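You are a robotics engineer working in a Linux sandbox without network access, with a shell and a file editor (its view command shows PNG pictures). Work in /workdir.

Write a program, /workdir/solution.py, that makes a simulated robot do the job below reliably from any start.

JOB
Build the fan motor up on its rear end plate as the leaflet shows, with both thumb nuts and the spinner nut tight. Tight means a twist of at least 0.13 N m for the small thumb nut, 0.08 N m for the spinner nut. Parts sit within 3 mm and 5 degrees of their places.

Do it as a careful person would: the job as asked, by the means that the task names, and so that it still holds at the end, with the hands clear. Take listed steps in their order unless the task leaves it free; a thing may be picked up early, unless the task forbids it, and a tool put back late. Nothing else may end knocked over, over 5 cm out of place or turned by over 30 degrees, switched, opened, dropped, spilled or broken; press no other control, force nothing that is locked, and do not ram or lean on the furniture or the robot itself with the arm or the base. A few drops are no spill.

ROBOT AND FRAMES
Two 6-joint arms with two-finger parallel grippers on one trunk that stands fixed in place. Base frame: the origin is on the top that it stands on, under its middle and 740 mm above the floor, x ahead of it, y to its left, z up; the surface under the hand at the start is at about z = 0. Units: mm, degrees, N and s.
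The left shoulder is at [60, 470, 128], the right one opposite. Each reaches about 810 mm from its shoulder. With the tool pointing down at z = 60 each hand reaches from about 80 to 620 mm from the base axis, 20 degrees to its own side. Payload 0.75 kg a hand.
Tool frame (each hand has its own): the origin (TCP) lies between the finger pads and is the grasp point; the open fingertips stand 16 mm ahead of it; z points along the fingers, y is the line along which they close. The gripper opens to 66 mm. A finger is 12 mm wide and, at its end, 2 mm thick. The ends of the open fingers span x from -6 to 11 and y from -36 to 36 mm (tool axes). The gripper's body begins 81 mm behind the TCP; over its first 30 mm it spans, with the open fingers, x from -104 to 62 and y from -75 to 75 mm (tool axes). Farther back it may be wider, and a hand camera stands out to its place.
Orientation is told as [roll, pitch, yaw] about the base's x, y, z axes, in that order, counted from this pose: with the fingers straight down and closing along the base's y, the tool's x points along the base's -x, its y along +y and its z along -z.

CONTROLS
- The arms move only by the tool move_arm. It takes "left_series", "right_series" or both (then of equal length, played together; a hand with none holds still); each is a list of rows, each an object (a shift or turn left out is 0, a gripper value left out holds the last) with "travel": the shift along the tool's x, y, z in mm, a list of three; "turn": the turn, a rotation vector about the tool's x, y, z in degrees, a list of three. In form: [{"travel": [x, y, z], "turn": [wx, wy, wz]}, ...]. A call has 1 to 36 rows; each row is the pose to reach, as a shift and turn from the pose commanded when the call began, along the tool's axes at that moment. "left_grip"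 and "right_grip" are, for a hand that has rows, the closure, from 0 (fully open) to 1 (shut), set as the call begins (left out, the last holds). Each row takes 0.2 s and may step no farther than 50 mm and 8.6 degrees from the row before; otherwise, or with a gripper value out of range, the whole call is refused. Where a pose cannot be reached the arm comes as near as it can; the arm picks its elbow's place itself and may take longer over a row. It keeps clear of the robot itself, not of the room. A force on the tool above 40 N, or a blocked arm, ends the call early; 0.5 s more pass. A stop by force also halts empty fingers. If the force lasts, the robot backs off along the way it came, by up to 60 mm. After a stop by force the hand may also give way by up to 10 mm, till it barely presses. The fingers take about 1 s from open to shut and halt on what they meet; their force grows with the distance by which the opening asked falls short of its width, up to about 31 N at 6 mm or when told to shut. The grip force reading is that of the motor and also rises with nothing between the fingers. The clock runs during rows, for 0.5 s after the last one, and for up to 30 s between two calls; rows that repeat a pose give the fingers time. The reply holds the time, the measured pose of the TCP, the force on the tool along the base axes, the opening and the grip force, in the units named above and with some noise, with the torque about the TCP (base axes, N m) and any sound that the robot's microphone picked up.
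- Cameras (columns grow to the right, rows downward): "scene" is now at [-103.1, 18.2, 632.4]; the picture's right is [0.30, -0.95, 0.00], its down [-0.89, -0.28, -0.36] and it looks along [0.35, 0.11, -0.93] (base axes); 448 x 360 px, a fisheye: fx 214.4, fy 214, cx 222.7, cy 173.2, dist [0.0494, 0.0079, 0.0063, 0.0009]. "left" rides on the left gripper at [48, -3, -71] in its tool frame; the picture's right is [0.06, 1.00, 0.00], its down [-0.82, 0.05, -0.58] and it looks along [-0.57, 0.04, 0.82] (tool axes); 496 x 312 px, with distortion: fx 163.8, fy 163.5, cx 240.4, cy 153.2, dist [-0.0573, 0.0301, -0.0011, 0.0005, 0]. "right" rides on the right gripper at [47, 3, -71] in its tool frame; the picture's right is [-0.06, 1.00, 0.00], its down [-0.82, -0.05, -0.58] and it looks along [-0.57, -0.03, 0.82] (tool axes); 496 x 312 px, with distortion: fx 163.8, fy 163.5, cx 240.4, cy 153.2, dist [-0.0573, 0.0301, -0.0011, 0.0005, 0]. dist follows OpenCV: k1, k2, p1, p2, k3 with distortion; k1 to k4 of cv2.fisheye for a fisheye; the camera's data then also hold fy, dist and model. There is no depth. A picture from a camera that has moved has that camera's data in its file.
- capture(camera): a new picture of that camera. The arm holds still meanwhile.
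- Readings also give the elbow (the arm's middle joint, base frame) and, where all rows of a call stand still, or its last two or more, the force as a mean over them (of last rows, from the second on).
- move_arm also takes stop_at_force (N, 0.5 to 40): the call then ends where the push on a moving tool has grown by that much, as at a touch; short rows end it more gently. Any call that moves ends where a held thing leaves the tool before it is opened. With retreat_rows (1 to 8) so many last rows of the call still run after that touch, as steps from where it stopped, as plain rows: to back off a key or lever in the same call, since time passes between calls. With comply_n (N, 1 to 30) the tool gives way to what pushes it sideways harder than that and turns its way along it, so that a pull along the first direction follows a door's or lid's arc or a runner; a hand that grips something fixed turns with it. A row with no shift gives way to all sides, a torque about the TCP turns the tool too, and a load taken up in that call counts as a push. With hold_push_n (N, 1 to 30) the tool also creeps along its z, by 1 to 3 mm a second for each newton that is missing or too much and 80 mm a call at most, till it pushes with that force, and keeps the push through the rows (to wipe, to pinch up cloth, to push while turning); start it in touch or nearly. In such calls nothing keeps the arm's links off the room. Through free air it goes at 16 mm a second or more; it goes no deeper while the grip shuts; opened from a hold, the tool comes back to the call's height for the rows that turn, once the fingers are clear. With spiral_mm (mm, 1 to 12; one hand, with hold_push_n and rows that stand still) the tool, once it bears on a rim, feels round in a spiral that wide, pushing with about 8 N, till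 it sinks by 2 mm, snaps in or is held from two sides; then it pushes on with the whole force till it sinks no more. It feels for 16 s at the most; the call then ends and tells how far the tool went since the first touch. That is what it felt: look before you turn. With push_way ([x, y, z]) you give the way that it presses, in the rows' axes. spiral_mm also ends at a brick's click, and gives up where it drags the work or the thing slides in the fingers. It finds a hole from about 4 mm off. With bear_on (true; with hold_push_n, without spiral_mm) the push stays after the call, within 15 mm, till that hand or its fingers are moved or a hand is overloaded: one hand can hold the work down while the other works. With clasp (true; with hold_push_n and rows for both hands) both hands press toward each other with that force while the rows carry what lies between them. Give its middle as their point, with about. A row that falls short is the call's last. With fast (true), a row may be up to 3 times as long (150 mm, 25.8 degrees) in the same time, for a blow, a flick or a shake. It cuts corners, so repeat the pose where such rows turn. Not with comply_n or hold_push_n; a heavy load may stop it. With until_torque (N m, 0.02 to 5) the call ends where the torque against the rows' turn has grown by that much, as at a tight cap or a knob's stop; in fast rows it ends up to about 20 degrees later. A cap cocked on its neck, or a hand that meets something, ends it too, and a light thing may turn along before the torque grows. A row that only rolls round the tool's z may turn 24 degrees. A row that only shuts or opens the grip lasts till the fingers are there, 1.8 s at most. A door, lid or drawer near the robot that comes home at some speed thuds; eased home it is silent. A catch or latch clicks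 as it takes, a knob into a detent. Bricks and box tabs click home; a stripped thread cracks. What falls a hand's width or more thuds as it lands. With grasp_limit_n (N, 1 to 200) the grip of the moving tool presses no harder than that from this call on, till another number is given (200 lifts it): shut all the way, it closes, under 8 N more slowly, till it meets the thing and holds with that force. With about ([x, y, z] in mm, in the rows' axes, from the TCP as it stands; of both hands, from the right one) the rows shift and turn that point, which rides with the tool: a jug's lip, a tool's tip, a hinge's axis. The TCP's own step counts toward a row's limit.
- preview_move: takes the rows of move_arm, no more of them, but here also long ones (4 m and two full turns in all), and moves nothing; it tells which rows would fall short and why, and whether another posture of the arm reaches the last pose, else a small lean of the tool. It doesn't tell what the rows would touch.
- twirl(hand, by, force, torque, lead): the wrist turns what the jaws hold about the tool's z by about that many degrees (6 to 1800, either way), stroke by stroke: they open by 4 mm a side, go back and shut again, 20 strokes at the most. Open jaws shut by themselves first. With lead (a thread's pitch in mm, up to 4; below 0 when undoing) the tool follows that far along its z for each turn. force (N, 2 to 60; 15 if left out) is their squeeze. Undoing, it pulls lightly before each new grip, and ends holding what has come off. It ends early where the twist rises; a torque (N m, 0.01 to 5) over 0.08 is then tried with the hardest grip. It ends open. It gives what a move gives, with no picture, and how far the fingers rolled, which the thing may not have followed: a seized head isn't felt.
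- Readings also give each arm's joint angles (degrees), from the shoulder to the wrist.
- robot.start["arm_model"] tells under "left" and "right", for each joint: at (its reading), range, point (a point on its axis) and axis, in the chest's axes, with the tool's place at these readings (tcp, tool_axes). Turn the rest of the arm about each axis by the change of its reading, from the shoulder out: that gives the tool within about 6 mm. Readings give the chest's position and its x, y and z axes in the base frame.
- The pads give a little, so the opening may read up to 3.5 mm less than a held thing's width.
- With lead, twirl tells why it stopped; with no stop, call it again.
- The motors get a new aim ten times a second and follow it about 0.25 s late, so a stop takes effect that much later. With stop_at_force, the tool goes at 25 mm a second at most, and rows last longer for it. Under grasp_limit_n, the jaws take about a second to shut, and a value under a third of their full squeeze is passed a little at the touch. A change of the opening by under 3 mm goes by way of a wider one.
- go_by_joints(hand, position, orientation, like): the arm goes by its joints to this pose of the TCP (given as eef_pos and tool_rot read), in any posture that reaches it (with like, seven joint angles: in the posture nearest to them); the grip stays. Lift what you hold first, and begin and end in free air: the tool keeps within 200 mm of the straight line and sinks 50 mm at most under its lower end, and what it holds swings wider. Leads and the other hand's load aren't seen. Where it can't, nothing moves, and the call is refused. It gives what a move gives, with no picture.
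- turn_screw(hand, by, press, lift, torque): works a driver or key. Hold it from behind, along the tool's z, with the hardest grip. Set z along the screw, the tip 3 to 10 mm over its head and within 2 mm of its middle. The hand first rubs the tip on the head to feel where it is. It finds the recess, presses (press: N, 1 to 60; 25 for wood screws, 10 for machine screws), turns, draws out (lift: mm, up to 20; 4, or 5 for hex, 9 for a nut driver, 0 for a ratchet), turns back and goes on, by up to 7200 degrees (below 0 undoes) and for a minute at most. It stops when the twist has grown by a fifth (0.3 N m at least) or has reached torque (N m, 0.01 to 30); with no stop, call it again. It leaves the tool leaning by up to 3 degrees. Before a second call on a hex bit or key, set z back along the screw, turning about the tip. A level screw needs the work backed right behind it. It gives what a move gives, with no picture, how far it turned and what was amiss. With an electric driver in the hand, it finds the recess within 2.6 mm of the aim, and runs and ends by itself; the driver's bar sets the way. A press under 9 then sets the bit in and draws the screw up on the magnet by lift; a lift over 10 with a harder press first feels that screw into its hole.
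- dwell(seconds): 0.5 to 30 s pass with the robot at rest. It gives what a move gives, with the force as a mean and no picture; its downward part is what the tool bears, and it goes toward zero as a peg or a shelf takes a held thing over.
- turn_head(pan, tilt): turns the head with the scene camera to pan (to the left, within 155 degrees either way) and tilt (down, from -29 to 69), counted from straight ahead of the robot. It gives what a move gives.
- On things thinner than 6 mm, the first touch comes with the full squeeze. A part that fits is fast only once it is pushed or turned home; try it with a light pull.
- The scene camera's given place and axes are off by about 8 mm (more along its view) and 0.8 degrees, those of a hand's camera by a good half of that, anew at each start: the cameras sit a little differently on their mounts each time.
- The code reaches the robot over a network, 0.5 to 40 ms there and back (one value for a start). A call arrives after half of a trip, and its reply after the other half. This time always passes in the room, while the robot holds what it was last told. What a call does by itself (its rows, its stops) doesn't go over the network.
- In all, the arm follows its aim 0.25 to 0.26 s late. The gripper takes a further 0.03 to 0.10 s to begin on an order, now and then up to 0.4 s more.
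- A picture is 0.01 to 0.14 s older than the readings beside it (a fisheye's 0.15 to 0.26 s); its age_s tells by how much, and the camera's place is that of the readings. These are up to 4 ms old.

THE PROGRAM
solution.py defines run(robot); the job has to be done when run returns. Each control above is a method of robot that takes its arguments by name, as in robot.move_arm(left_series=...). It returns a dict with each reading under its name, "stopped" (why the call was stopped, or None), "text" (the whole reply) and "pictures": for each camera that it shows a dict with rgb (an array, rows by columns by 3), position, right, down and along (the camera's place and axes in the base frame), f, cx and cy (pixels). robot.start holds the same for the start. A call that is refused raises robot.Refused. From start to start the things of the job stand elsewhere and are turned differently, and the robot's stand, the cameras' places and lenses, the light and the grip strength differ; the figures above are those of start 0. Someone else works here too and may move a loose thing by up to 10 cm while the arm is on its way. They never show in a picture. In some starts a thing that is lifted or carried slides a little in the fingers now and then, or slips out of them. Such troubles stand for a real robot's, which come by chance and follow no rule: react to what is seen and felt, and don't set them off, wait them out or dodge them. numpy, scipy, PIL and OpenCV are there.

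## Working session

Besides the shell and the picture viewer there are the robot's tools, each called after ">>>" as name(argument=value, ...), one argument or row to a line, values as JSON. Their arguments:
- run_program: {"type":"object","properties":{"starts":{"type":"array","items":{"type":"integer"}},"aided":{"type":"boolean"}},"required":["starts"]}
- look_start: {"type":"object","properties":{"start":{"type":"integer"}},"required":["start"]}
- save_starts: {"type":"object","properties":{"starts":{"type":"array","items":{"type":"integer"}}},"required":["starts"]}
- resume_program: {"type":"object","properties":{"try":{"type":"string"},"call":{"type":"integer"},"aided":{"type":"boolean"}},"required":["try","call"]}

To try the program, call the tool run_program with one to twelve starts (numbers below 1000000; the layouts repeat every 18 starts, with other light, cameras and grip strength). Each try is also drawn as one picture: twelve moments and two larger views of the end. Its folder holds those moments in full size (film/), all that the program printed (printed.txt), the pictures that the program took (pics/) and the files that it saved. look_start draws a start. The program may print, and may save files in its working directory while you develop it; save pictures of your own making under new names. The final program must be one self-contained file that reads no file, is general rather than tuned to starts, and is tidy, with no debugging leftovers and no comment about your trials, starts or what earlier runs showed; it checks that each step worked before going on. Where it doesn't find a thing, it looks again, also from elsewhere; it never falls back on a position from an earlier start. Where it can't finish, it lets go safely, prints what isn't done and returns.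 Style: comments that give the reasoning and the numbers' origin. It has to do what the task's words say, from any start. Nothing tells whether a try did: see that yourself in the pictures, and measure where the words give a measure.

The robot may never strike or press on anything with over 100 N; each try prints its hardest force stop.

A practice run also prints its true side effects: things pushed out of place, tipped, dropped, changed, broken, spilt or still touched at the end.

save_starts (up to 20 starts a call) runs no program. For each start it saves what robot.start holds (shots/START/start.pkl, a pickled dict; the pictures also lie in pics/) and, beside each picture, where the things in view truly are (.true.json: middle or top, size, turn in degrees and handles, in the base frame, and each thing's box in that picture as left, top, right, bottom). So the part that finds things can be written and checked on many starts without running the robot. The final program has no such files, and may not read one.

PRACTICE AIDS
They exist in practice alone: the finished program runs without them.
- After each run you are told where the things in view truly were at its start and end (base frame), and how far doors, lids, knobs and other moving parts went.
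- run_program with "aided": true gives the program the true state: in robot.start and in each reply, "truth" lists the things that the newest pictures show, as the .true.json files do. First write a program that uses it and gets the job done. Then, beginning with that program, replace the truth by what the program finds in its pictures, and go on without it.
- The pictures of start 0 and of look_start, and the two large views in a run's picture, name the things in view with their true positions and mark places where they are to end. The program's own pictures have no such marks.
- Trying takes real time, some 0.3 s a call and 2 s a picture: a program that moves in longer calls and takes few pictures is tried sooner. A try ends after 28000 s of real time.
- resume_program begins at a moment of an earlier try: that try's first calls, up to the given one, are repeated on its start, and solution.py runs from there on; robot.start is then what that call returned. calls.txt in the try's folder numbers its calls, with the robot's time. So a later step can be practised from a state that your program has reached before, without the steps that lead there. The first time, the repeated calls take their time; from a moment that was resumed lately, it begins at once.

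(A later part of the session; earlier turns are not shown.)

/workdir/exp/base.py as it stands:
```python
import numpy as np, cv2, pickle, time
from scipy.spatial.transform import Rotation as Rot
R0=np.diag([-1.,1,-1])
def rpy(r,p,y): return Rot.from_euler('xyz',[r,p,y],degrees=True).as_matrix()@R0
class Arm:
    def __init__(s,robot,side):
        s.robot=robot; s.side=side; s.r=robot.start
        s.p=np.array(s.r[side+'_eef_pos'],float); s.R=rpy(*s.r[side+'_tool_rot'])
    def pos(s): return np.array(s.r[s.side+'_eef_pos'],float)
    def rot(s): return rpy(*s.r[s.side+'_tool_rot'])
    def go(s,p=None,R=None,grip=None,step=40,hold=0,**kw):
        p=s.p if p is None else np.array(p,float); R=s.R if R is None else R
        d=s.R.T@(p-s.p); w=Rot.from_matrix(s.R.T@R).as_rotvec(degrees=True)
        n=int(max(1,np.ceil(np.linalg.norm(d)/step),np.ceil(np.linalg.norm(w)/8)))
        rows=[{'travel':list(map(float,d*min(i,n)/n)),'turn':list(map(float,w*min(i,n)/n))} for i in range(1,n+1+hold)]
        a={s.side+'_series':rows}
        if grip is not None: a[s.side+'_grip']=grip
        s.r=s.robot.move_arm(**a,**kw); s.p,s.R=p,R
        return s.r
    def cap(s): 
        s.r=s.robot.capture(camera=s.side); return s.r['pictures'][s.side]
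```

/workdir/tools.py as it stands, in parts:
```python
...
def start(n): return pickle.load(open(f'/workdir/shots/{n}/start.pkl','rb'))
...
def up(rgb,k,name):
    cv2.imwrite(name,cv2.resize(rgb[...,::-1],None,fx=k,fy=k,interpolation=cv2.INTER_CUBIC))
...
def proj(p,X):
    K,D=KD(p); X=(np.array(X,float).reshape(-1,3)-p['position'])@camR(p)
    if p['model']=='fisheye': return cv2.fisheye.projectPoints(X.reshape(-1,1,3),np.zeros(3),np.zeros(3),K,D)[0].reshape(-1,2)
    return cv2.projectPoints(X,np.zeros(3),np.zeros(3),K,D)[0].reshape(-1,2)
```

View /workdir/v/a.png

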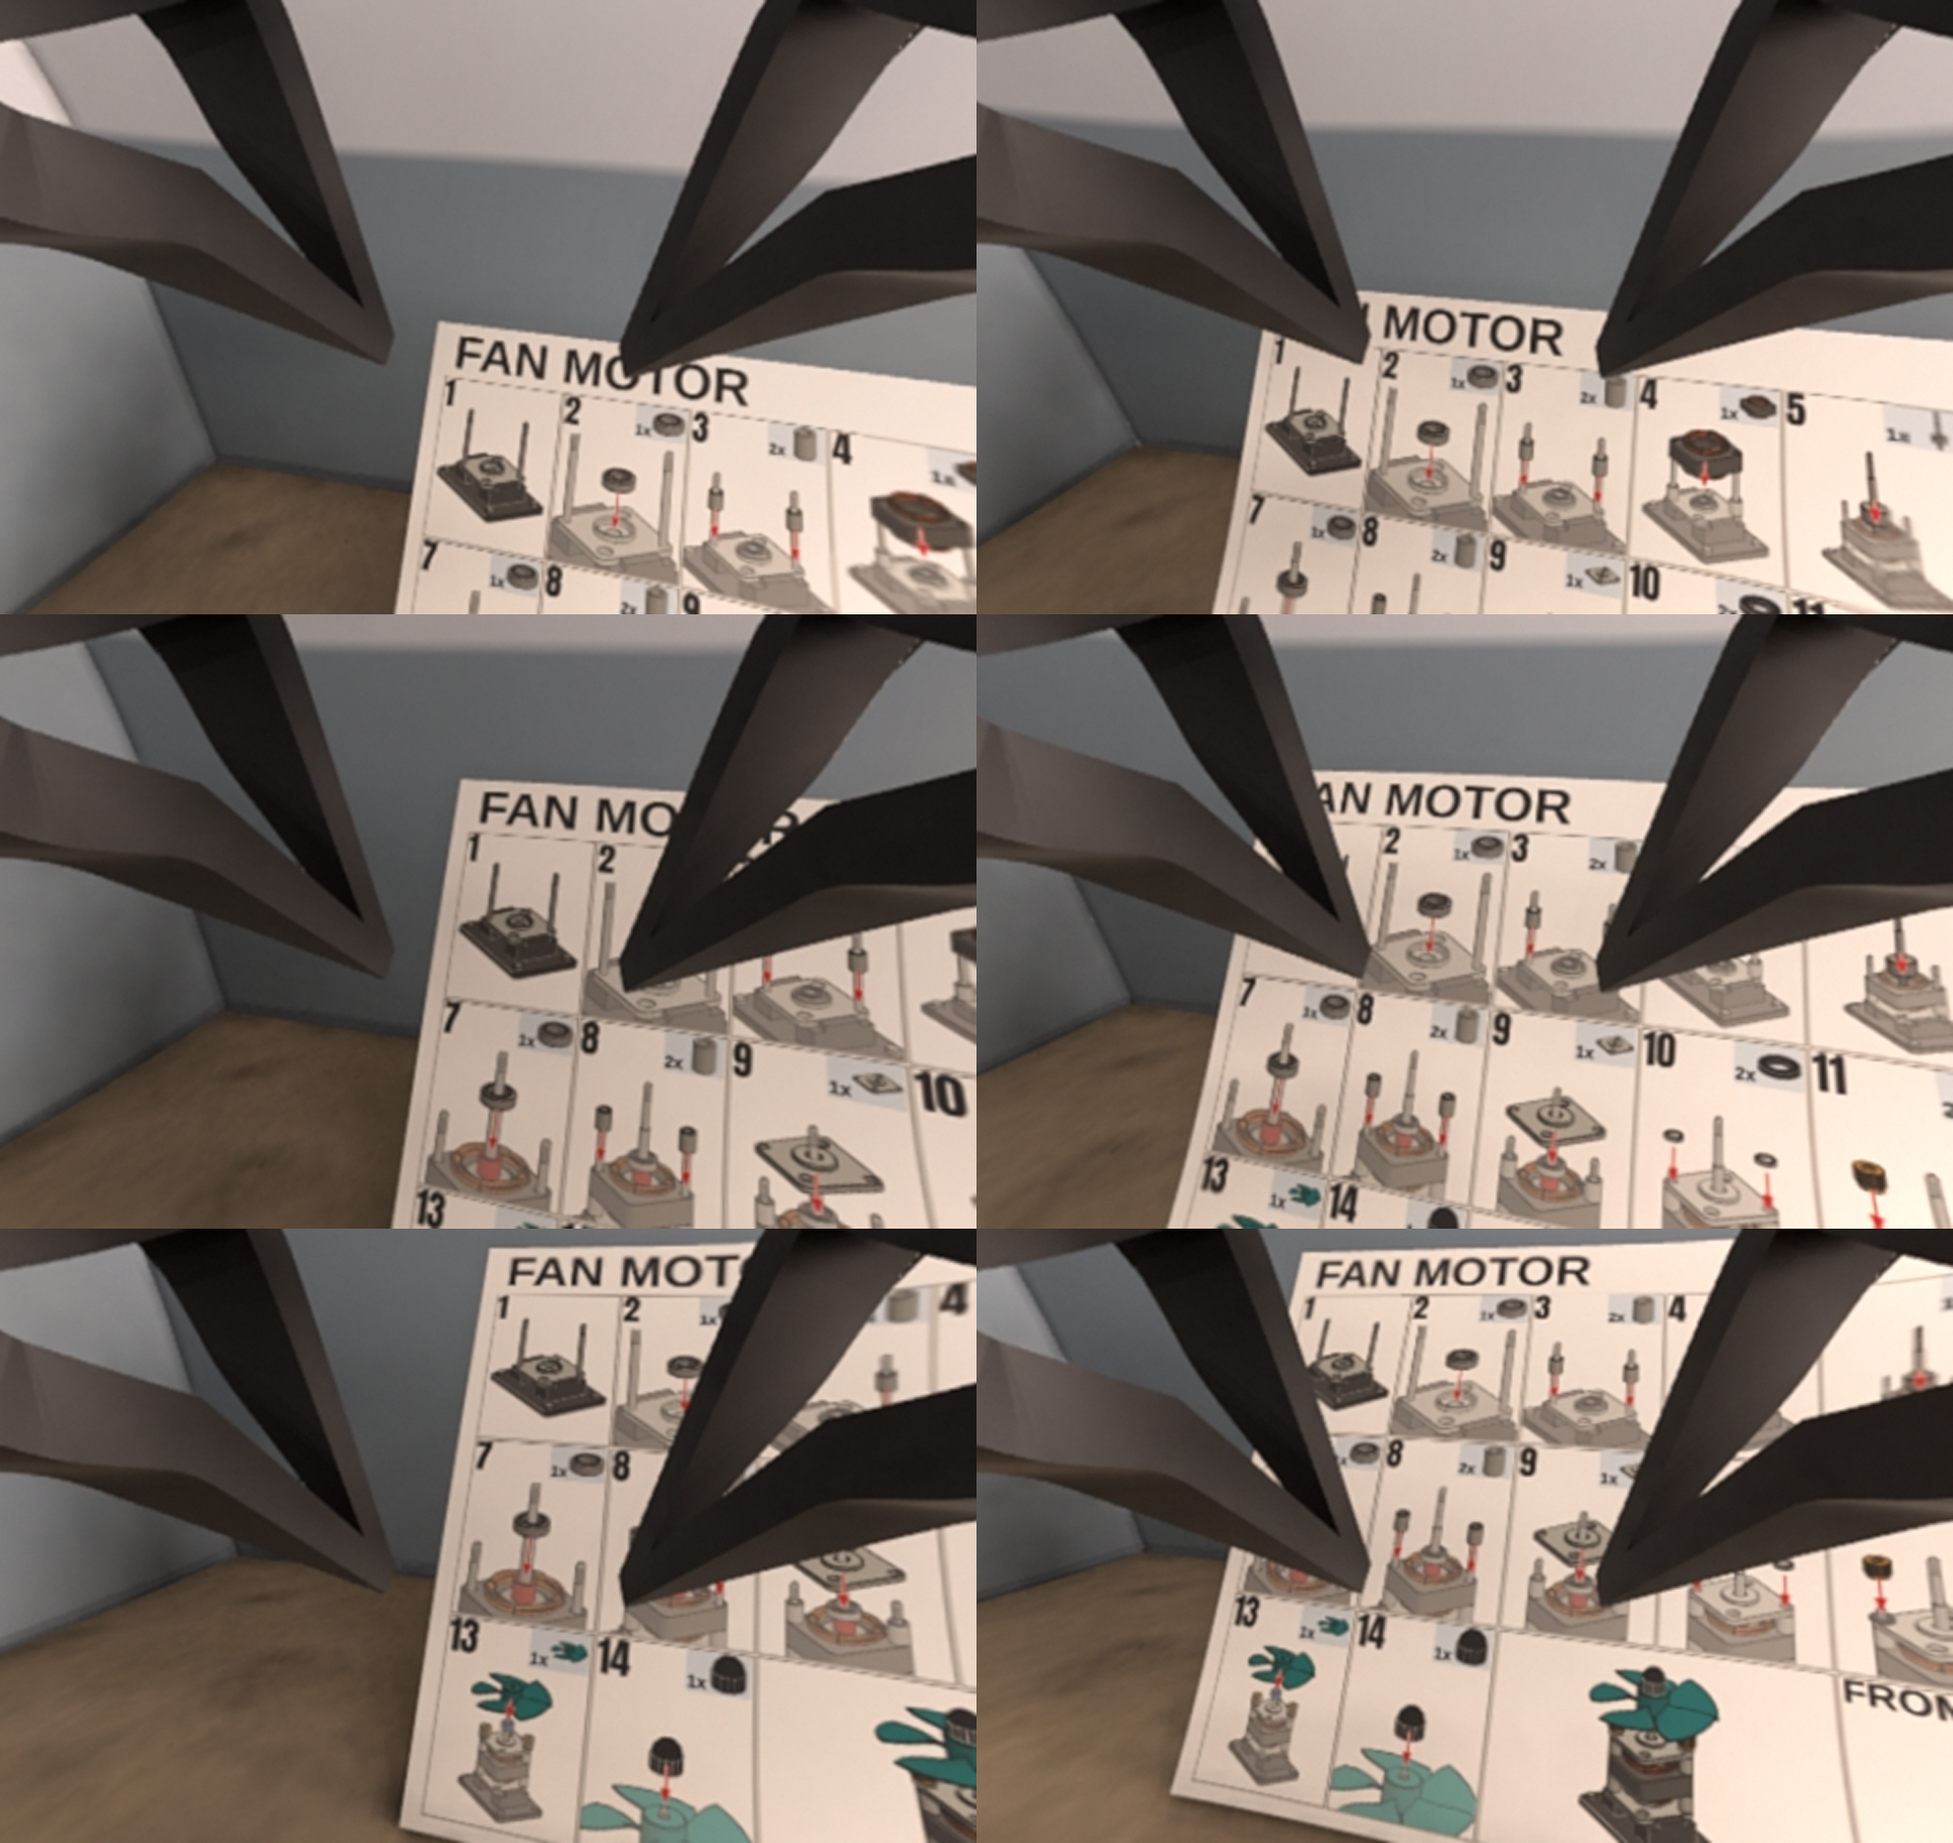

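```bash
cd /workdir; which gcc g++ clang cc; python3 -V; pip list 2>/dev/null | head -40; lscpu | grep -E "Model name|Flags" | cut -c1-1500; python3 - <<'E'
from tools import *
log=pickle.load(open('runs/003_start1/log.pkl','rb'))
r=log[-1][1]; print(r['truth']); p=r['pictures']['left']; print({k:v for k,v in p.items() if k!='rgb'})
for t in (r['truth'] if isinstance(r['truth'],list) else r['truth']['things']):
    print(t['name'],t.get('box'),proj(p,t['centre']).round(1))
up(p['rgb'],3,'v/a.png')
E
```

```text
Python 3.13.15
[{'name': 'motor bearing', 'centre': [256.0, 190.0, 21.0], 'size': [22.0, 22.0, 7.0], 'yaw': -78.0, 'tilt': 0, 'foot_top_z': [17.0, 24.0]}, {'name': 'motor bearing', 'centre': [246.0, 243.0, 21.0], 'size': [22.0, 22.0, 7.0], 'yaw': -78.0, 'tilt': 0, 'foot_top_z': [17.0, 24.0]}, {'name': 'stud sleeve', 'centre': [293.0, -113.0, 8.0], 'size': [12.0, 12.0, 16.0], 'yaw': 32.0, 'tilt': 0, 'foot_top_z': [0.0, 16.0]}, {'name': 'stud sleeve', 'centre': [303.0, 238.0, 8.0], 'size': [12.0, 12.0, 16.0], 'yaw': -110.0, 'tilt': 0, 'foot_top_z': [0.0, 16.0]}, {'name': 'stud sleeve', 'centre': [171.0, -12.0, 8.0], 'size': [12.0, 12.0, 16.0], 'yaw': 135.0, 'tilt': 0, 'foot_top_z': [0.0, 16.0]}, {'name': 'stud sleeve', 'centre': [403.0, 63.0, 8.0], 'size': [12.0, 12.0, 16.0], 'yaw': -2.0, 'tilt': 0, 'foot_top_z': [0.0, 16.0]}, {'name': 'wound stator', 'centre': [233.0, 408.0, 18.0], 'size': [58.0, 58.0, 36.0], 'yaw': 82.0, 'tilt': 0, 'foot_top_z': [0.0, 36.0]}, {'name': 'motor rotor', 'centre': [172.0, 173.0, 64.0], 'size': [30.0, 30.0, 127.0], 'yaw': -126.0, 'tilt': 0, 'foot_top_z': [0.0, 127.0]}, {'name': 'shaft spacer', 'centre': [460.0, 46.0, 7.0], 'size': [14.0, 14.0, 13.0], 'yaw': 66.0, 'tilt': 0, 'foot_top_z': [0.0, 13.0]}, {'name': 'front end plate', 'centre':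 [244.0, 116.0, 9.0], 'size': [58.0, 58.0, 9.0], 'yaw': -172.0, 'tilt': 8, 'foot_top_z': [0.0, 18.0]}, {'name': 'fibre washer', 'centre': [449.0, 275.0, 18.0], 'size': [15.0, 15.0, 2.0], 'yaw': -118.0, 'tilt': 0, 'foot_top_z': [17.0, 20.0]}, {'name': 'fibre washer', 'centre': [418.0, 292.0, 18.0], 'size': [15.0, 15.0, 2.0], 'yaw': -118.0, 'tilt': 0, 'foot_top_z': [17.0, 20.0]}, {'name': 'drive collar', 'centre': [182.0, -146.0, 5.0], 'size': [18.0, 18.0, 9.0], 'yaw': 83.0, 'tilt': 0, 'foot_top_z': [0.0, 9.0]}, {'name': 'fan impeller', 'centre': [392.0, -91.0, 11.0], 'size': [120.0, 120.0, 22.0], 'yaw': 106.0, 'tilt': 0, 'foot_top_z': [0.0, 22.0]}, {'name': 'small thumb nut', 'centre': [236.0, 23.0, 7.0], 'size': [17.0, 17.0, 14.0], 'yaw': 53.0, 'tilt': 0, 'foot_top_z': [0.0, 14.0]}, {'name': 'small thumb nut', 'centre': [218.0, -117.0, 7.0], 'size': [17.0, 17.0, 14.0], 'yaw': -163.0, 'tilt': 0, 'foot_top_z': [0.0, 14.0]}]
{'position': array([308.2, 289.6, 238.3]), 'right': array([-0.0634,  0.998 ,  0.0018]), 'down': array([0.8163, 0.0508, 0.5753]), 'along': array([ 0.5741,  0.038 , -0.8179]), 'f': 163.8, 'cx': 240.4, 'cy': 153.2, 'fy': 163.5, 'dist': array([-0.0573,  0.0301, -0.0011,  0.0005,  0.    ]), 'model': 'radial', 'age_s': 0.05}
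motor bearing None [[130.7 -43.4]]
motor bearing None [[190.8 -53.2]]
stud sleeve None [[-584.5 -187.6]]
stud sleeve None [[195.5  31.7]]
stud sleeve None [[-3523.6 -3185.6]]
stud sleeve None [[ 82.2 107.8]]
wound stator None [[388.1 -66.1]]
motor rotor None [[-2169.2 -4691.5]]
shaft spacer None [[ 89.6 140.2]]
front end plate None [[ 23.9 -93.8]]
fibre washer None [[225.4 145.3]]
fibre washer None [[237.1 128.4]]
drive collar None [[-11502.9  -6969.8]]
fan impeller None [[-83.5  84.1]]
small thumb nut None [[-288.4 -262.5]]
small thumb nut None [[-3150.4 -1771.5]]which: no gcc in (/usr/local/sbin:/usr/local/bin:/usr/sbin:/usr/bin:/sbin:/bin)
which: no g++ in (/usr/local/sbin:/usr/local/bin:/usr/sbin:/usr/bin:/sbin:/bin)
which: no clang in (/usr/local/sbin:/usr/local/bin:/usr/sbin:/usr/bin:/sbin:/bin)
which: no cc in (/usr/local/sbin:/usr/local/bin:/usr/sbin:/usr/bin:/sbin:/bin)
bash: lscpu: command not found
```

View /workdir/v/a.png

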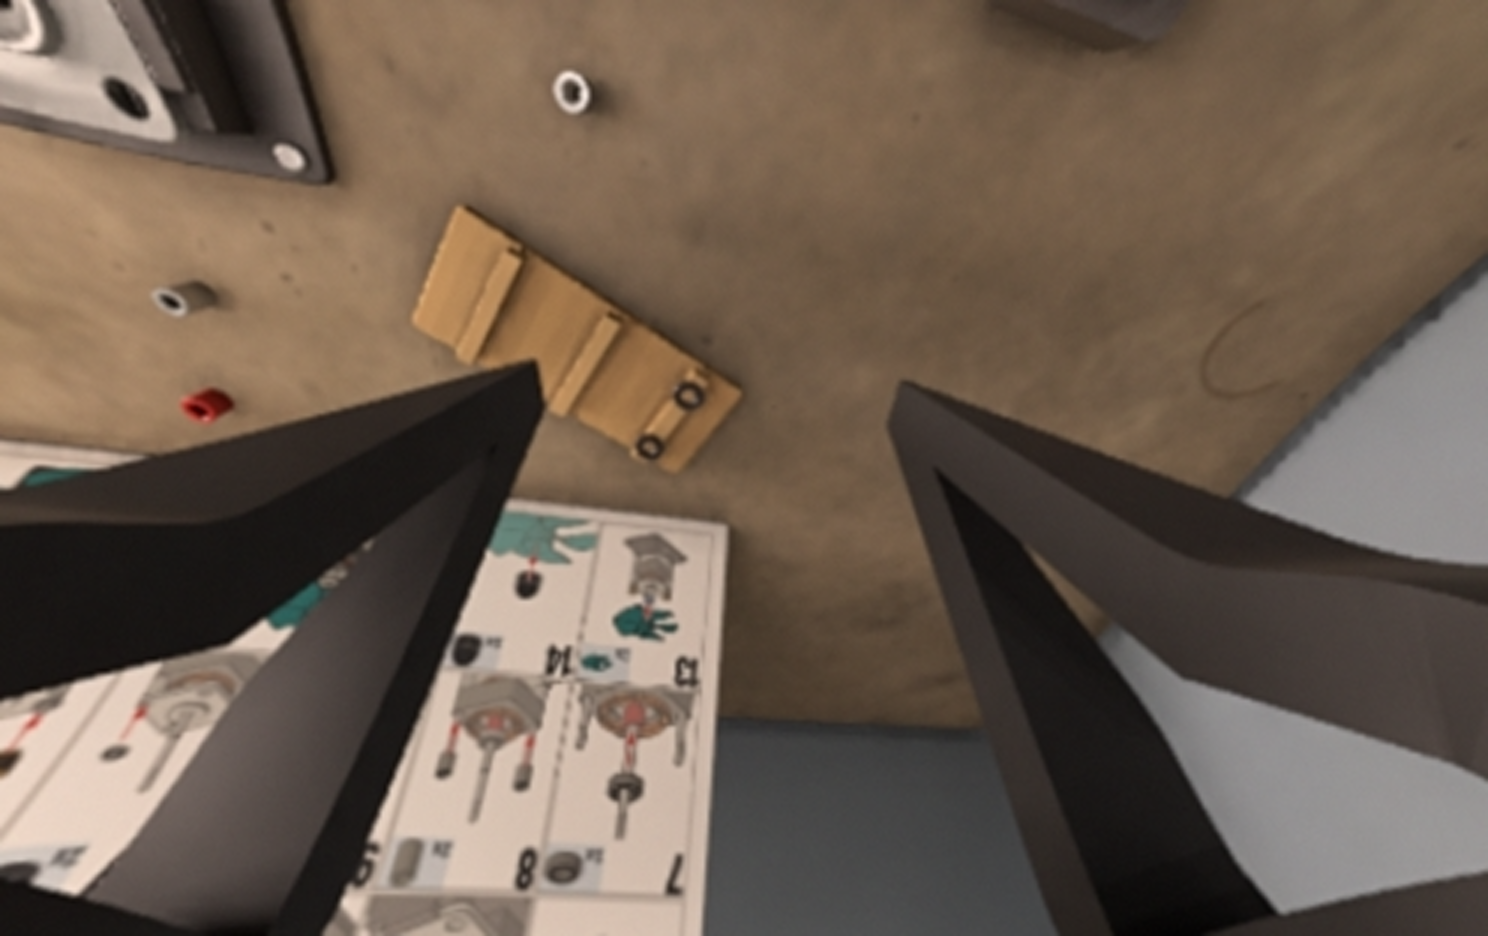

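```bash
cd /workdir; cat exp/base.py > solution.py; cat >> solution.py <<'E'
def run(robot):
    L=Arm(robot,'left'); log=[]
    def note(tag,r,pic=None):
        log.append(dict(tag=tag,cmd=L.p.copy(),cmdR=L.R.copy(),r={k:v for k,v in r.items() if k not in('pictures',)},pic=pic))
    def go(tag,p=None,R=None,shot=False,**kw):
        t=time.time(); r=L.go(p,R,**kw); dt=time.time()-t
        pic=robot.capture(camera='left')['pictures']['left'] if shot else None
        note(tag,r,pic)
        print(tag,'%.2f'%dt,L.p.round(1),np.round(L.pos()-L.p,1),r['left_tool_rot'],r['left_force'],r['stopped'])
    c=np.array([330,90,170.])
    go('a',[330,200,220],rpy(0,0,0)); go('a',c,shot=True)
    for k in range(3): go('wait',c)
    for ax in range(3):
        e=np.eye(3)[ax]
        for s in list(range(1,13))+list(range(11,-13,-1))+list(range(-11,1)):
            go('step%d'%ax,c+e*s,shot=(s in(12,-12,0)))
    for yaw in (0,40,80,120,-40,-80):
        R=rpy(0,0,yaw)
        for d,z in ((20,200),(0,150),(-30,150)):
            go('view',np.array([319,90,z])+d*R[:,0]*-1,R,shot=True)
    pickle.dump(log,open('log.pkl','wb'))
E
```

```text
(no output)
```

>>> run_program(
  starts=[1],
  aided=true,
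)

```text
start 1: the program ran to its end; ended at 133 s after 198 calls; force stops 0; side effects: none; picture: runs/004_start1/film.png
truly, at the start (base frame, mm): motor bearing middle [256.0, 190.0, 21.0], turned -78.0 degrees; motor bearing middle [246.0, 243.0, 21.0], turned -78.0 degrees; stud sleeve middle [293.0, -113.0, 8.0], turned 32.0 degrees; stud sleeve middle [303.0, 238.0, 8.0], turned -110.0 degrees; stud sleeve middle [171.0, -12.0, 8.0], turned 135.0 degrees; stud sleeve middle [403.0, 63.0, 8.0], turned -2.0 degrees; wound stator middle [233.0, 408.0, 18.0], turned 82.0 degrees; motor rotor middle [172.0, 173.0, 64.0], turned -126.0 degrees; shaft spacer middle [460.0, 46.0, 7.0], turned 66.0 degrees; front end plate middle [244.0, 116.0, 9.0], turned -172.0 degrees; fibre washer middle [449.0, 275.0, 18.0], turned -118.0 degrees; fibre washer middle [418.0, 292.0, 18.0], turned -118.0 degrees; drive collar middle [182.0, -146.0, 5.0], turned 83.0 degrees; fan impeller middle [392.0, -91.0, 11.0], turned 106.0 degrees; small thumb nut middle [236.0, 23.0, 7.0], turned 53.0 degrees; small thumb nut middle [218.0, -117.0, 7.0], turned -163.0 degrees
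truly, at the end (base frame, mm): motor bearing middle [256.0, 190.0, 21.0], turned -78.0 degrees; stud sleeve middle [293.0, -113.0, 8.0], turned 32.0 degrees; stud sleeve middle [303.0, 238.0, 8.0], turned -110.0 degrees; stud sleeve middle [171.0, -12.0, 8.0], turned 135.0 degrees; stud sleeve middle [403.0, 63.0, 8.0], turned -2.0 degrees; wound stator middle [233.0, 408.0, 18.0], turned 82.0 degrees; motor rotor middle [172.0, 173.0, 64.0], turned -126.0 degrees; shaft spacer middle [460.0, 46.0, 7.0], turned 66.0 degrees; front end plate middle [244.0, 116.0, 9.0], turned -172.0 degrees; fibre washer middle [449.0, 275.0, 18.0], turned -118.0 degrees; fibre washer middle [418.0, 292.0, 18.0], turned -118.0 degrees; drive collar middle [182.0, -146.0, 5.0], turned 83.0 degrees; fan impeller middle [392.0, -91.0, 11.0], turned 106.0 degrees; small thumb nut middle [236.0, 23.0, 7.0], turned 53.0 degrees; small thumb nut middle [218.0, -117.0, 7.0], turned -163.0 degrees; spinner nut middle [113.0, -5.0, 12.0], turned -34.0 degrees
1] [2.0, -3.5, 0.5] None
step2 1.64 [330.  90. 160.] [ 0.8 -1.  -5.8] [0.9, -0.2, 0.1] [2.0, -2.7, -0.2] None
step2 0.63 [330.  90. 161.] [ 0.3 -0.5 -6.6] [1.1, -0.1, 0.1] [1.8, -1.5, -0.9] None
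step2 0.62 [330.  90. 162.] [-0.1  0.1 -7.8] [1.2, 0.0, 0.1] [1.3, -2.3, -0.8] None
step2 0.71 [330.  90. 163.] [-0.4  0.5 -8.7] [1.3, 0.1, 0.1] [0.9, -1.5, -2.9] None
step2 0.67 [330.  90. 164.] [-0.7  1.1 -8.7] [1.5, 0.2, 0.1] [-1.6, 2.2, -2.4] None
step2 0.93 [330.  90. 165.] [-0.9  1.3 -9.5] [1.5, 0.2, 0.1] [-0.6, 1.5, -2.3] None
step2 0.88 [330.  90. 166.] [-0.8  1.1 -9.1] [1.5, 0.2, 0.1] [-1.1, 1.3, -2.0] None
step2 0.80 [330.  90. 167.] [-0.4  0.8 -8.6] [1.4, 0.1, 0.1] [-0.9, 2.0, -3.0] None
step2 1.74 [330.  90. 168.] [-0.6  1.1 -9.4] [1.5, 0.2, 0.1] [-0.4, 1.3, -2.4] None
step2 0.84 [330.  90. 169.] [-0.6  0.8 -8.5] [1.5, 0.2, 0.1] [-0.8, 1.7, -1.7] None
step2 0.83 [330.  90. 170.] [-0.4  0.9 -8.9] [1.5, 0.2, 0.1] [-1.6, 0.0, -1.8] None
view 0.70 [339.  90. 200.] [-2.3  0.6 -2.4] [0.8, -0.3, 0.2] [-4.5, 5.1, -1.9] None
view 0.89 [319.  90. 150.] [ 5.1  0.  -7.5] [1.5, 0.2, -0.1] [5.7, -6.3, 0.6] None
view 0.96 [289.  90. 150.] [ 3.5 -1.2 -7. ] [1.4, 0.0, -0.3] [3.1, -5.1, 0.7] None
view 1.49 [334.3 102.9 200. ] [-2.   1.2 -1. ] [0.2, -0.6, 39.1] [-4.1, 5.2, -2.0] None
view 0.91 [319.  90. 150.] [2.3 2.6 3.7] [-0.2, -0.6, 39.7] [0.7, -0.4, 1.9] None
view 0.69 [296.   70.7 150. ] [ 0.3  4.4 -1.7] [0.4, -0.6, 39.5] [-3.3, 5.8, -2.5] None
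view 1.57 [322.5 109.7 200. ] [ -0.7  -0.4 -12.3] [0.8, -1.6, 79.2] [-0.9, -1.4, -2.5] None
view 1.10 [319.  90. 150.] [4.  2.9 3.4] [-0.6, -0.3, 79.8] [1.1, 0.1, 2.9] None
view 0.83 [313.8  60.5 150. ] [ 0.7  3.5 -2.4] [-0.2, -0.7, 79.6] [-2.8, 5.2, -0.9] None
view 1.43 [309.  107.3 200. ] [ 0.1 -2.2 -7.6] [-0.5, -1.1, 118.4] [3.7, -5.6, 0.3] None
view 1.14 [319.  90. 150.] [0.8 0.5 3.2] [-0.6, 0.0, 118.4] [0.3, -0.2, 1.6] None
view 0.78 [334.  64. 150.] [ 0.9  5.  -1.4] [-0.5, -0.7, 118.4] [-3.1, 5.9, -1.4] None
view 3.20 [334.3  77.1 200. ] [ -1.6  -1.6 -14.3] [1.1, 1.5, -39.8] [0.4, -0.7, -2.7] None
view 0.93 [319.  90. 150.] [ 3.2  0.1 -8.3] [1.0, 0.9, -39.9] [4.6, -5.5, 0.1] None
view 0.69 [296.  109.3 150. ] [ 2.1 -1.  -8.7] [0.9, 0.7, -40.0] [3.2, -4.7, 0.4] None
view 1.22 [322.5  70.3 200. ] [-0.1  1.9 -2.4] [0.5, 0.7, -79.2] [-4.0, 5.5, -2.2] None
view 0.71 [319.  90. 150.] [ 0.4 -2.2 -7.8] [0.2, 1.5, -79.7] [3.8, -6.2, 0.6] None
view 0.65 [313.8 119.5 150. ] [ 1.3 -0.7 -6.9] [0.1, 1.3, -79.8] [2.5, -5.1, 0.3] None
```

```bash
cd /workdir; python3 -c "import matplotlib" ; cat >> tools.py <<'E'
def plot(series,name,W=1400,H=260):
    """series: list of (title, [y arrays])"""
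    out=[]
    for title,ys in series:
        im=np.full((H,W,3),255,np.uint8); lo=min(np.nanmin(y) for y in ys); hi=max(np.nanmax(y) for y in ys)+1e-9
        n=max(len(y) for y in ys)
        for k,y in enumerate(ys):
            pts=np.c_[50+np.arange(len(y))*(W-60)/max(n-1,1),H-10-(np.array(y)-lo)/(hi-lo)*(H-30)].astype(np.int32)
            col=[(200,0,0),(0,0,220),(0,150,0),(0,140,200),(150,0,150),(0,0,0)][k%6]
            cv2.polylines(im,[pts],False,col,1,cv2.LINE_AA)
            if n<300:
                for q in pts: cv2.circle(im,tuple(map(int,q)),2,col,-1)
        cv2.putText(im,f'{title} [{lo:.2f},{hi:.2f}]',(60,14),0,0.5,(0,0,0),1); im[-1]=0; out.append(im)
    cv2.imwrite(name,np.vstack(out))
def sheet(ims,cols,k,name):
    ims=[cv2.resize(np.ascontiguousarray(i[...,::-1]),None,fx=k,fy=k,interpolation=cv2.INTER_CUBIC) for i in ims]
    while len(ims)%cols: ims.append(np.zeros_like(ims[0]))
    cv2.imwrite(name,np.vstack([np.hstack(ims[i:i+cols]) for i in range(0,len(ims),cols)]))
E
python3 - <<'E'
from tools import *
log=pickle.load(open('runs/004_start1/log.pkl','rb'))
L=[l for l in log if l['tag']!='view'][1:]
cmd=np.array([l['cmd'] for l in L]); pos=np.array([l['r']['left_eef_pos'] for l in L]); q=np.array([l['r']['left_joint angles'] for l in L]); rot=np.array([l['r']['left_tool_rot'] for l in L])
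plot([('x',[cmd[:,0],pos[:,0]]),('y',[cmd[:,1],pos[:,1]]),('z',[cmd[:,2],pos[:,2]]),('rot',list(rot.T)),('q',[q[:,i]-q[0,i] for i in (0,1,3,4,5,6)])],'v/a.png',H=200)
sheet([l['pic']['rgb'] for l in log if l['tag']=='view'][:12],3,1.3,'v/b.png')
E
```

```text
Traceback (most recent call last):
  File "<string>", line 1, in <module>
    import matplotlib
ModuleNotFoundError: No module named 'matplotlib'
```

View /workdir/v/a.png

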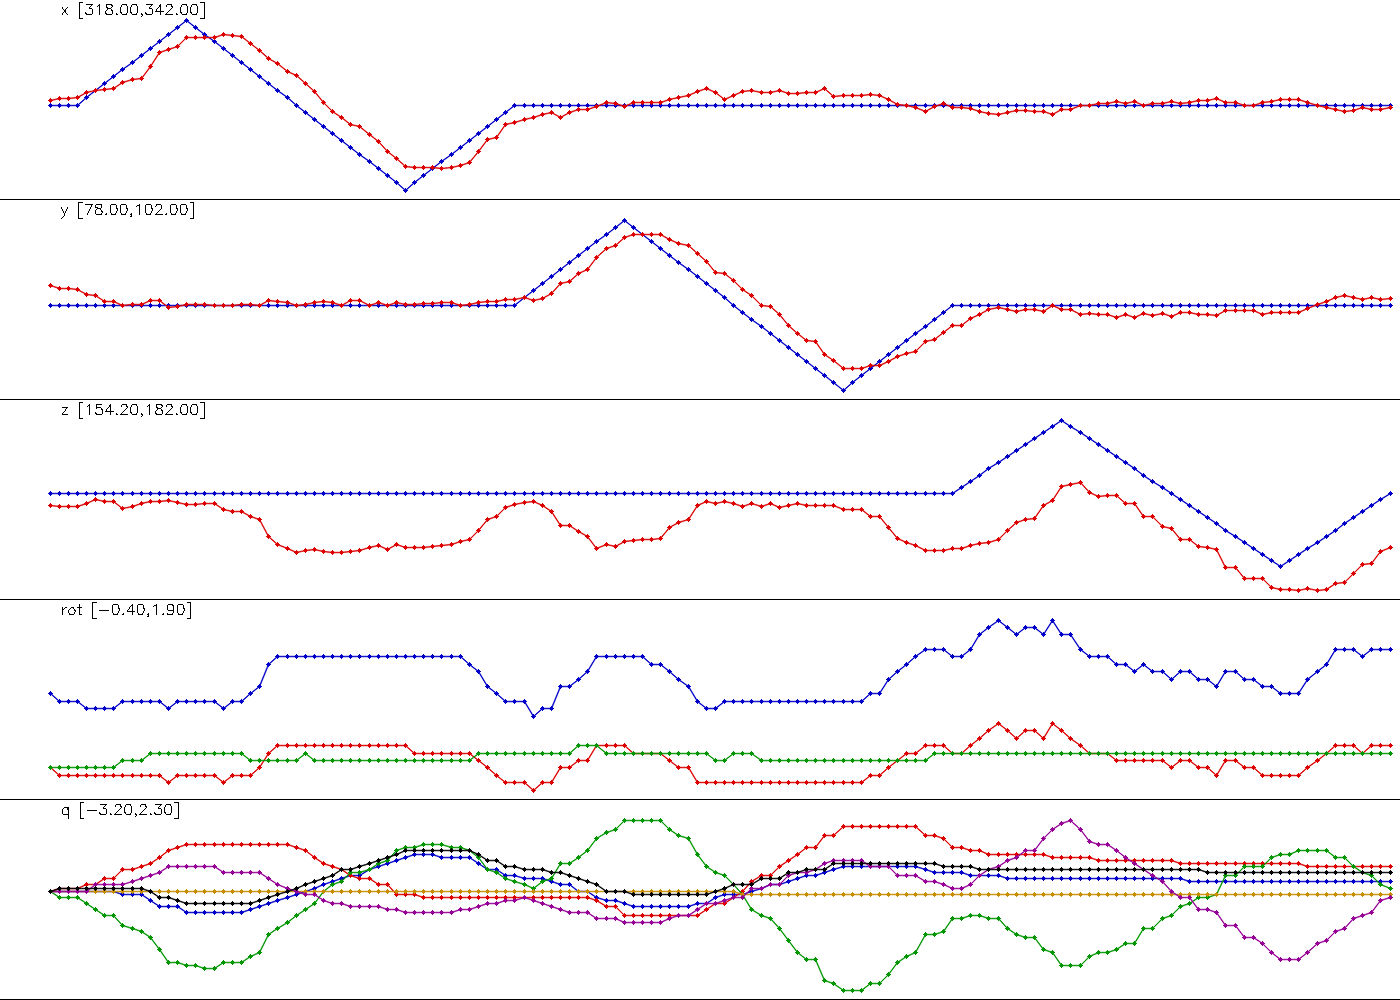

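View /workdir/v/b.png

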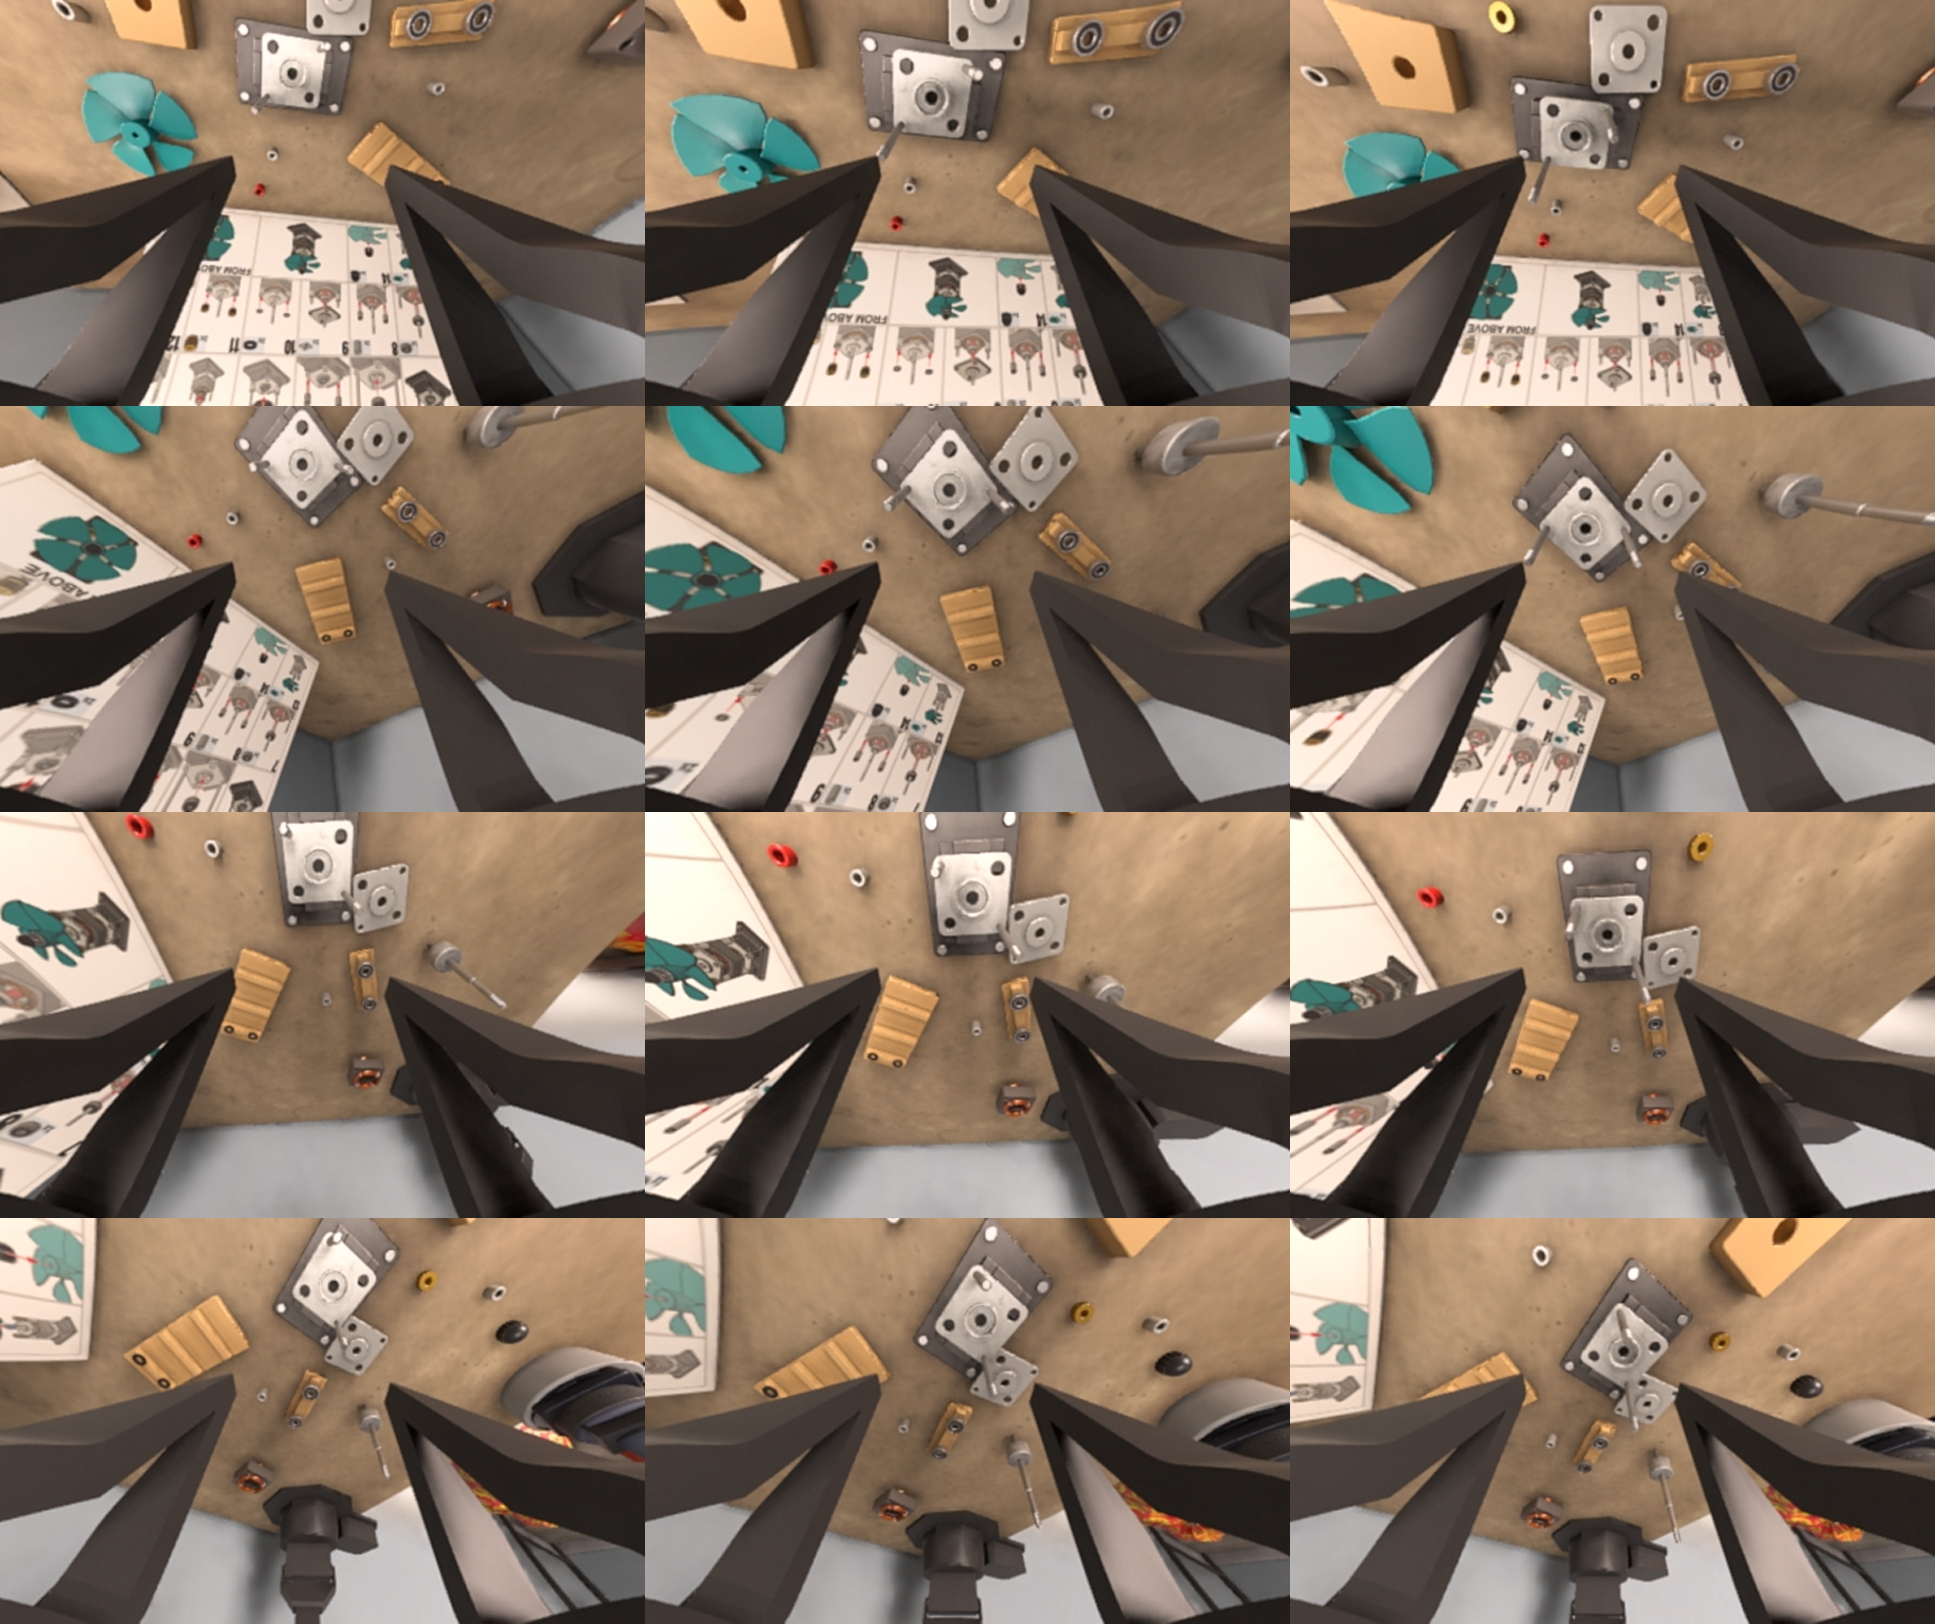

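```bash
cd /workdir; cat > kin.py <<'E'
import numpy as np
from scipy.spatial.transform import Rotation as Rot
R0=np.diag([-1.,1,-1])
def rpy(r,p,y): return Rot.from_euler('xyz',[r,p,y],degrees=True).as_matrix()@R0
def rx(a): c,s=np.cos(a),np.sin(a); return np.array([[1,0,0],[0,c,-s],[0,s,c]])
def ry(a): c,s=np.cos(a),np.sin(a); return np.array([[c,0,s],[0,1,0],[-s,0,c]])
def rz(a): c,s=np.cos(a),np.sin(a); return np.array([[c,-s,0],[s,c,0],[0,0,1]])
UP=np.array([59.55,0,300.]); FORE=300.; HAND=200.
def fk(q,side,hand=HAND):
    """q in degrees (6); signs as read"""
    s=1 if side=='left' else -1; q=np.radians(q)
    R=rz(-s*q[0])@ry(q[1]); p=np.array([60,470*s,128.])+R@UP
    R=R@ry(q[2]); p=p+R[:,2]*FORE
    R=R@rz(-s*q[3])@ry(q[4])@rz(-s*q[5])
    return p+R[:,2]*hand,R
def ik(p,R,side,hand=HAND):
    s=1 if side=='left' else -1
    w=p-R[:,2]*hand-[60,470*s,128.]; a=np.arctan2(w[1],w[0]); r=np.hypot(w[0],w[1]); D=np.linalg.norm(w); U=np.linalg.norm(UP); o=np.arctan2(UP[0],UP[2])
    q1=np.arctan2(r,w[2])-np.arccos(np.clip((U*U+D*D-FORE**2)/(2*U*D),-1,1))-o
    q2=np.arccos(np.clip((D*D-U*U-FORE**2)/(2*U*FORE),-1,1))+o
    M=(rz(a)@ry(q1+q2)).T@R
    q3=np.arctan2(M[1,2],M[0,2]); q4=np.arccos(M[2,2]); q5=np.arctan2(M[2,1],-M[2,0])
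    return np.degrees([-s*a,q1,q2,-s*q3,q4,-s*q5])
E
python3 - <<'E'
from tools import *; from kin import *
np.set_printoptions(precision=2,suppress=True,linewidth=200)
log=pickle.load(open('runs/004_start1/log.pkl','rb'))
for side in ('left','right'):
  E=[]
  for l in log:
    r=l['r']; q=np.array(r[side+'_joint angles'])[[0,1,3,4,5,6]]
    E.append(ik(np.array(r[side+'_eef_pos']),rpy(*r[side+'_tool_rot']),side)-q)
  E=np.array(E); print(E.mean(0),E.std(0))
s=start(0); q=np.array(s['right_joint angles'])[[0,1,3,4,5,6]]; print(ik(np.array(s['right_eef_pos']),rpy(*s['right_tool_rot']),'right')-q)
L=log[1:]
qc=np.array([ik(l['cmd'],l['cmdR'],'left') for l in L]); qr=np.array([ik(np.array(l['r']['left_eef_pos']),rpy(*l['r']['left_tool_rot']),'left') for l in L])
n=148
plot([('q%d'%i,[qc[:n,i],qr[:n,i]]) for i in range(6)],'v/a.png',H=200)
print((qr-qc)[n:]); print(np.diff(qc,axis=0)[n-1:])
print(np.array([l['r']['right_eef_pos'] for l in L])[:8])
E
```

```text
[ 0.01 -0.02 -0.03 -0.03  0.02  0.05] [0.03 0.04 0.06 0.04 0.06 0.05]
[ 0.    0.01 -0.07  0.   -0.01  0.03] [0.04 0.05 0.03 0.01 0.04 0.04]
[-0.03  0.1  -0.35  0.03  0.11  0.08]
[[ 0.49 -0.08  0.59 -0.71 -0.03  0.65]
 [-0.22  1.76 -1.29 -0.69  0.88 -0.24]
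 [ 0.02  1.61 -1.06 -0.74  0.65 -0.17]
 [ 0.37 -0.32  0.69 -0.59 -0.14 -0.55]
 [-0.15 -0.37 -0.14 -0.62  0.37 -0.38]
 [-0.08 -0.35  0.88 -0.54 -0.04 -0.51]
 [ 0.37  1.25  0.5  -0.61 -0.07 -0.41]
 [-0.34 -0.26 -0.25 -0.64  0.3  -0.46]
 [-0.04 -0.24  0.85 -0.62 -0.23 -0.39]
 [ 0.43  1.18 -0.28 -0.61  0.15 -1.17]
 [ 0.14 -0.11 -0.44 -0.6   0.49 -1.39]
 [-0.18 -0.29  0.75 -0.57  0.19 -1.75]
 [ 0.54  1.37  0.56 -0.65 -0.18  0.69]
 [-0.02  1.4  -0.56 -0.72  0.31  0.16]
 [ 0.14  1.31 -0.23 -0.67 -0.15  0.26]
 [ 0.19 -0.05  0.55 -0.73 -0.04  0.93]
 [ 0.45  1.56 -0.91 -0.79  0.65  0.85]
 [ 0.22  1.27 -0.52 -0.66  0.38  0.53]]
[[  -0.89    1.24   -7.68    0.      6.43   -0.89]
 [   2.01   -2.2    13.      0.    -10.8     2.01]
 [   3.2    -3.25    4.95    0.     -1.69    3.2 ]
 [  -5.69    2.44  -13.26    0.     10.83   34.31]
 [   2.49    0.82    8.32    0.     -9.13    2.49]
 [   3.69    0.81   -1.26    0.      0.45    3.69]
 [  -5.48   -4.37   -2.92    0.      7.29   34.52]
 [   1.79    3.56    4.18    0.     -7.74    1.79]
 [   2.49    4.66   -7.35    0.      2.69    2.49]
 [  -2.69   -9.46    5.      0.      4.46   37.31]
 [   0.19    4.8     2.35    0.     -7.15    0.19]
 [   0.26    6.45  -10.26    0.      3.81    0.26]
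 [  -0.91   -2.38   -5.7     0.      8.09 -160.91]
 [   0.65   -4.07   15.96    0.    -11.9     0.65]
 [   1.08   -5.7     8.57    0.     -2.86    1.08]
 [  -0.1     9.53  -24.14    0.     14.62  -40.1 ]
 [  -0.99   -3.83   15.58    0.    -11.75   -0.99]
 [  -1.63   -5.39    8.11    0.     -2.72   -1.63]]
[[ 300.4 -469.5  323.8]
 [ 300.4 -469.5  323.8]
 [ 300.4 -469.5  323.8]
 [ 300.5 -469.5  323.8]
 [ 300.5 -469.6  323.8]
 [ 300.5 -469.6  323.8]
 [ 300.5 -469.6  323.8]
 [ 300.5 -469.6  323.8]]
```

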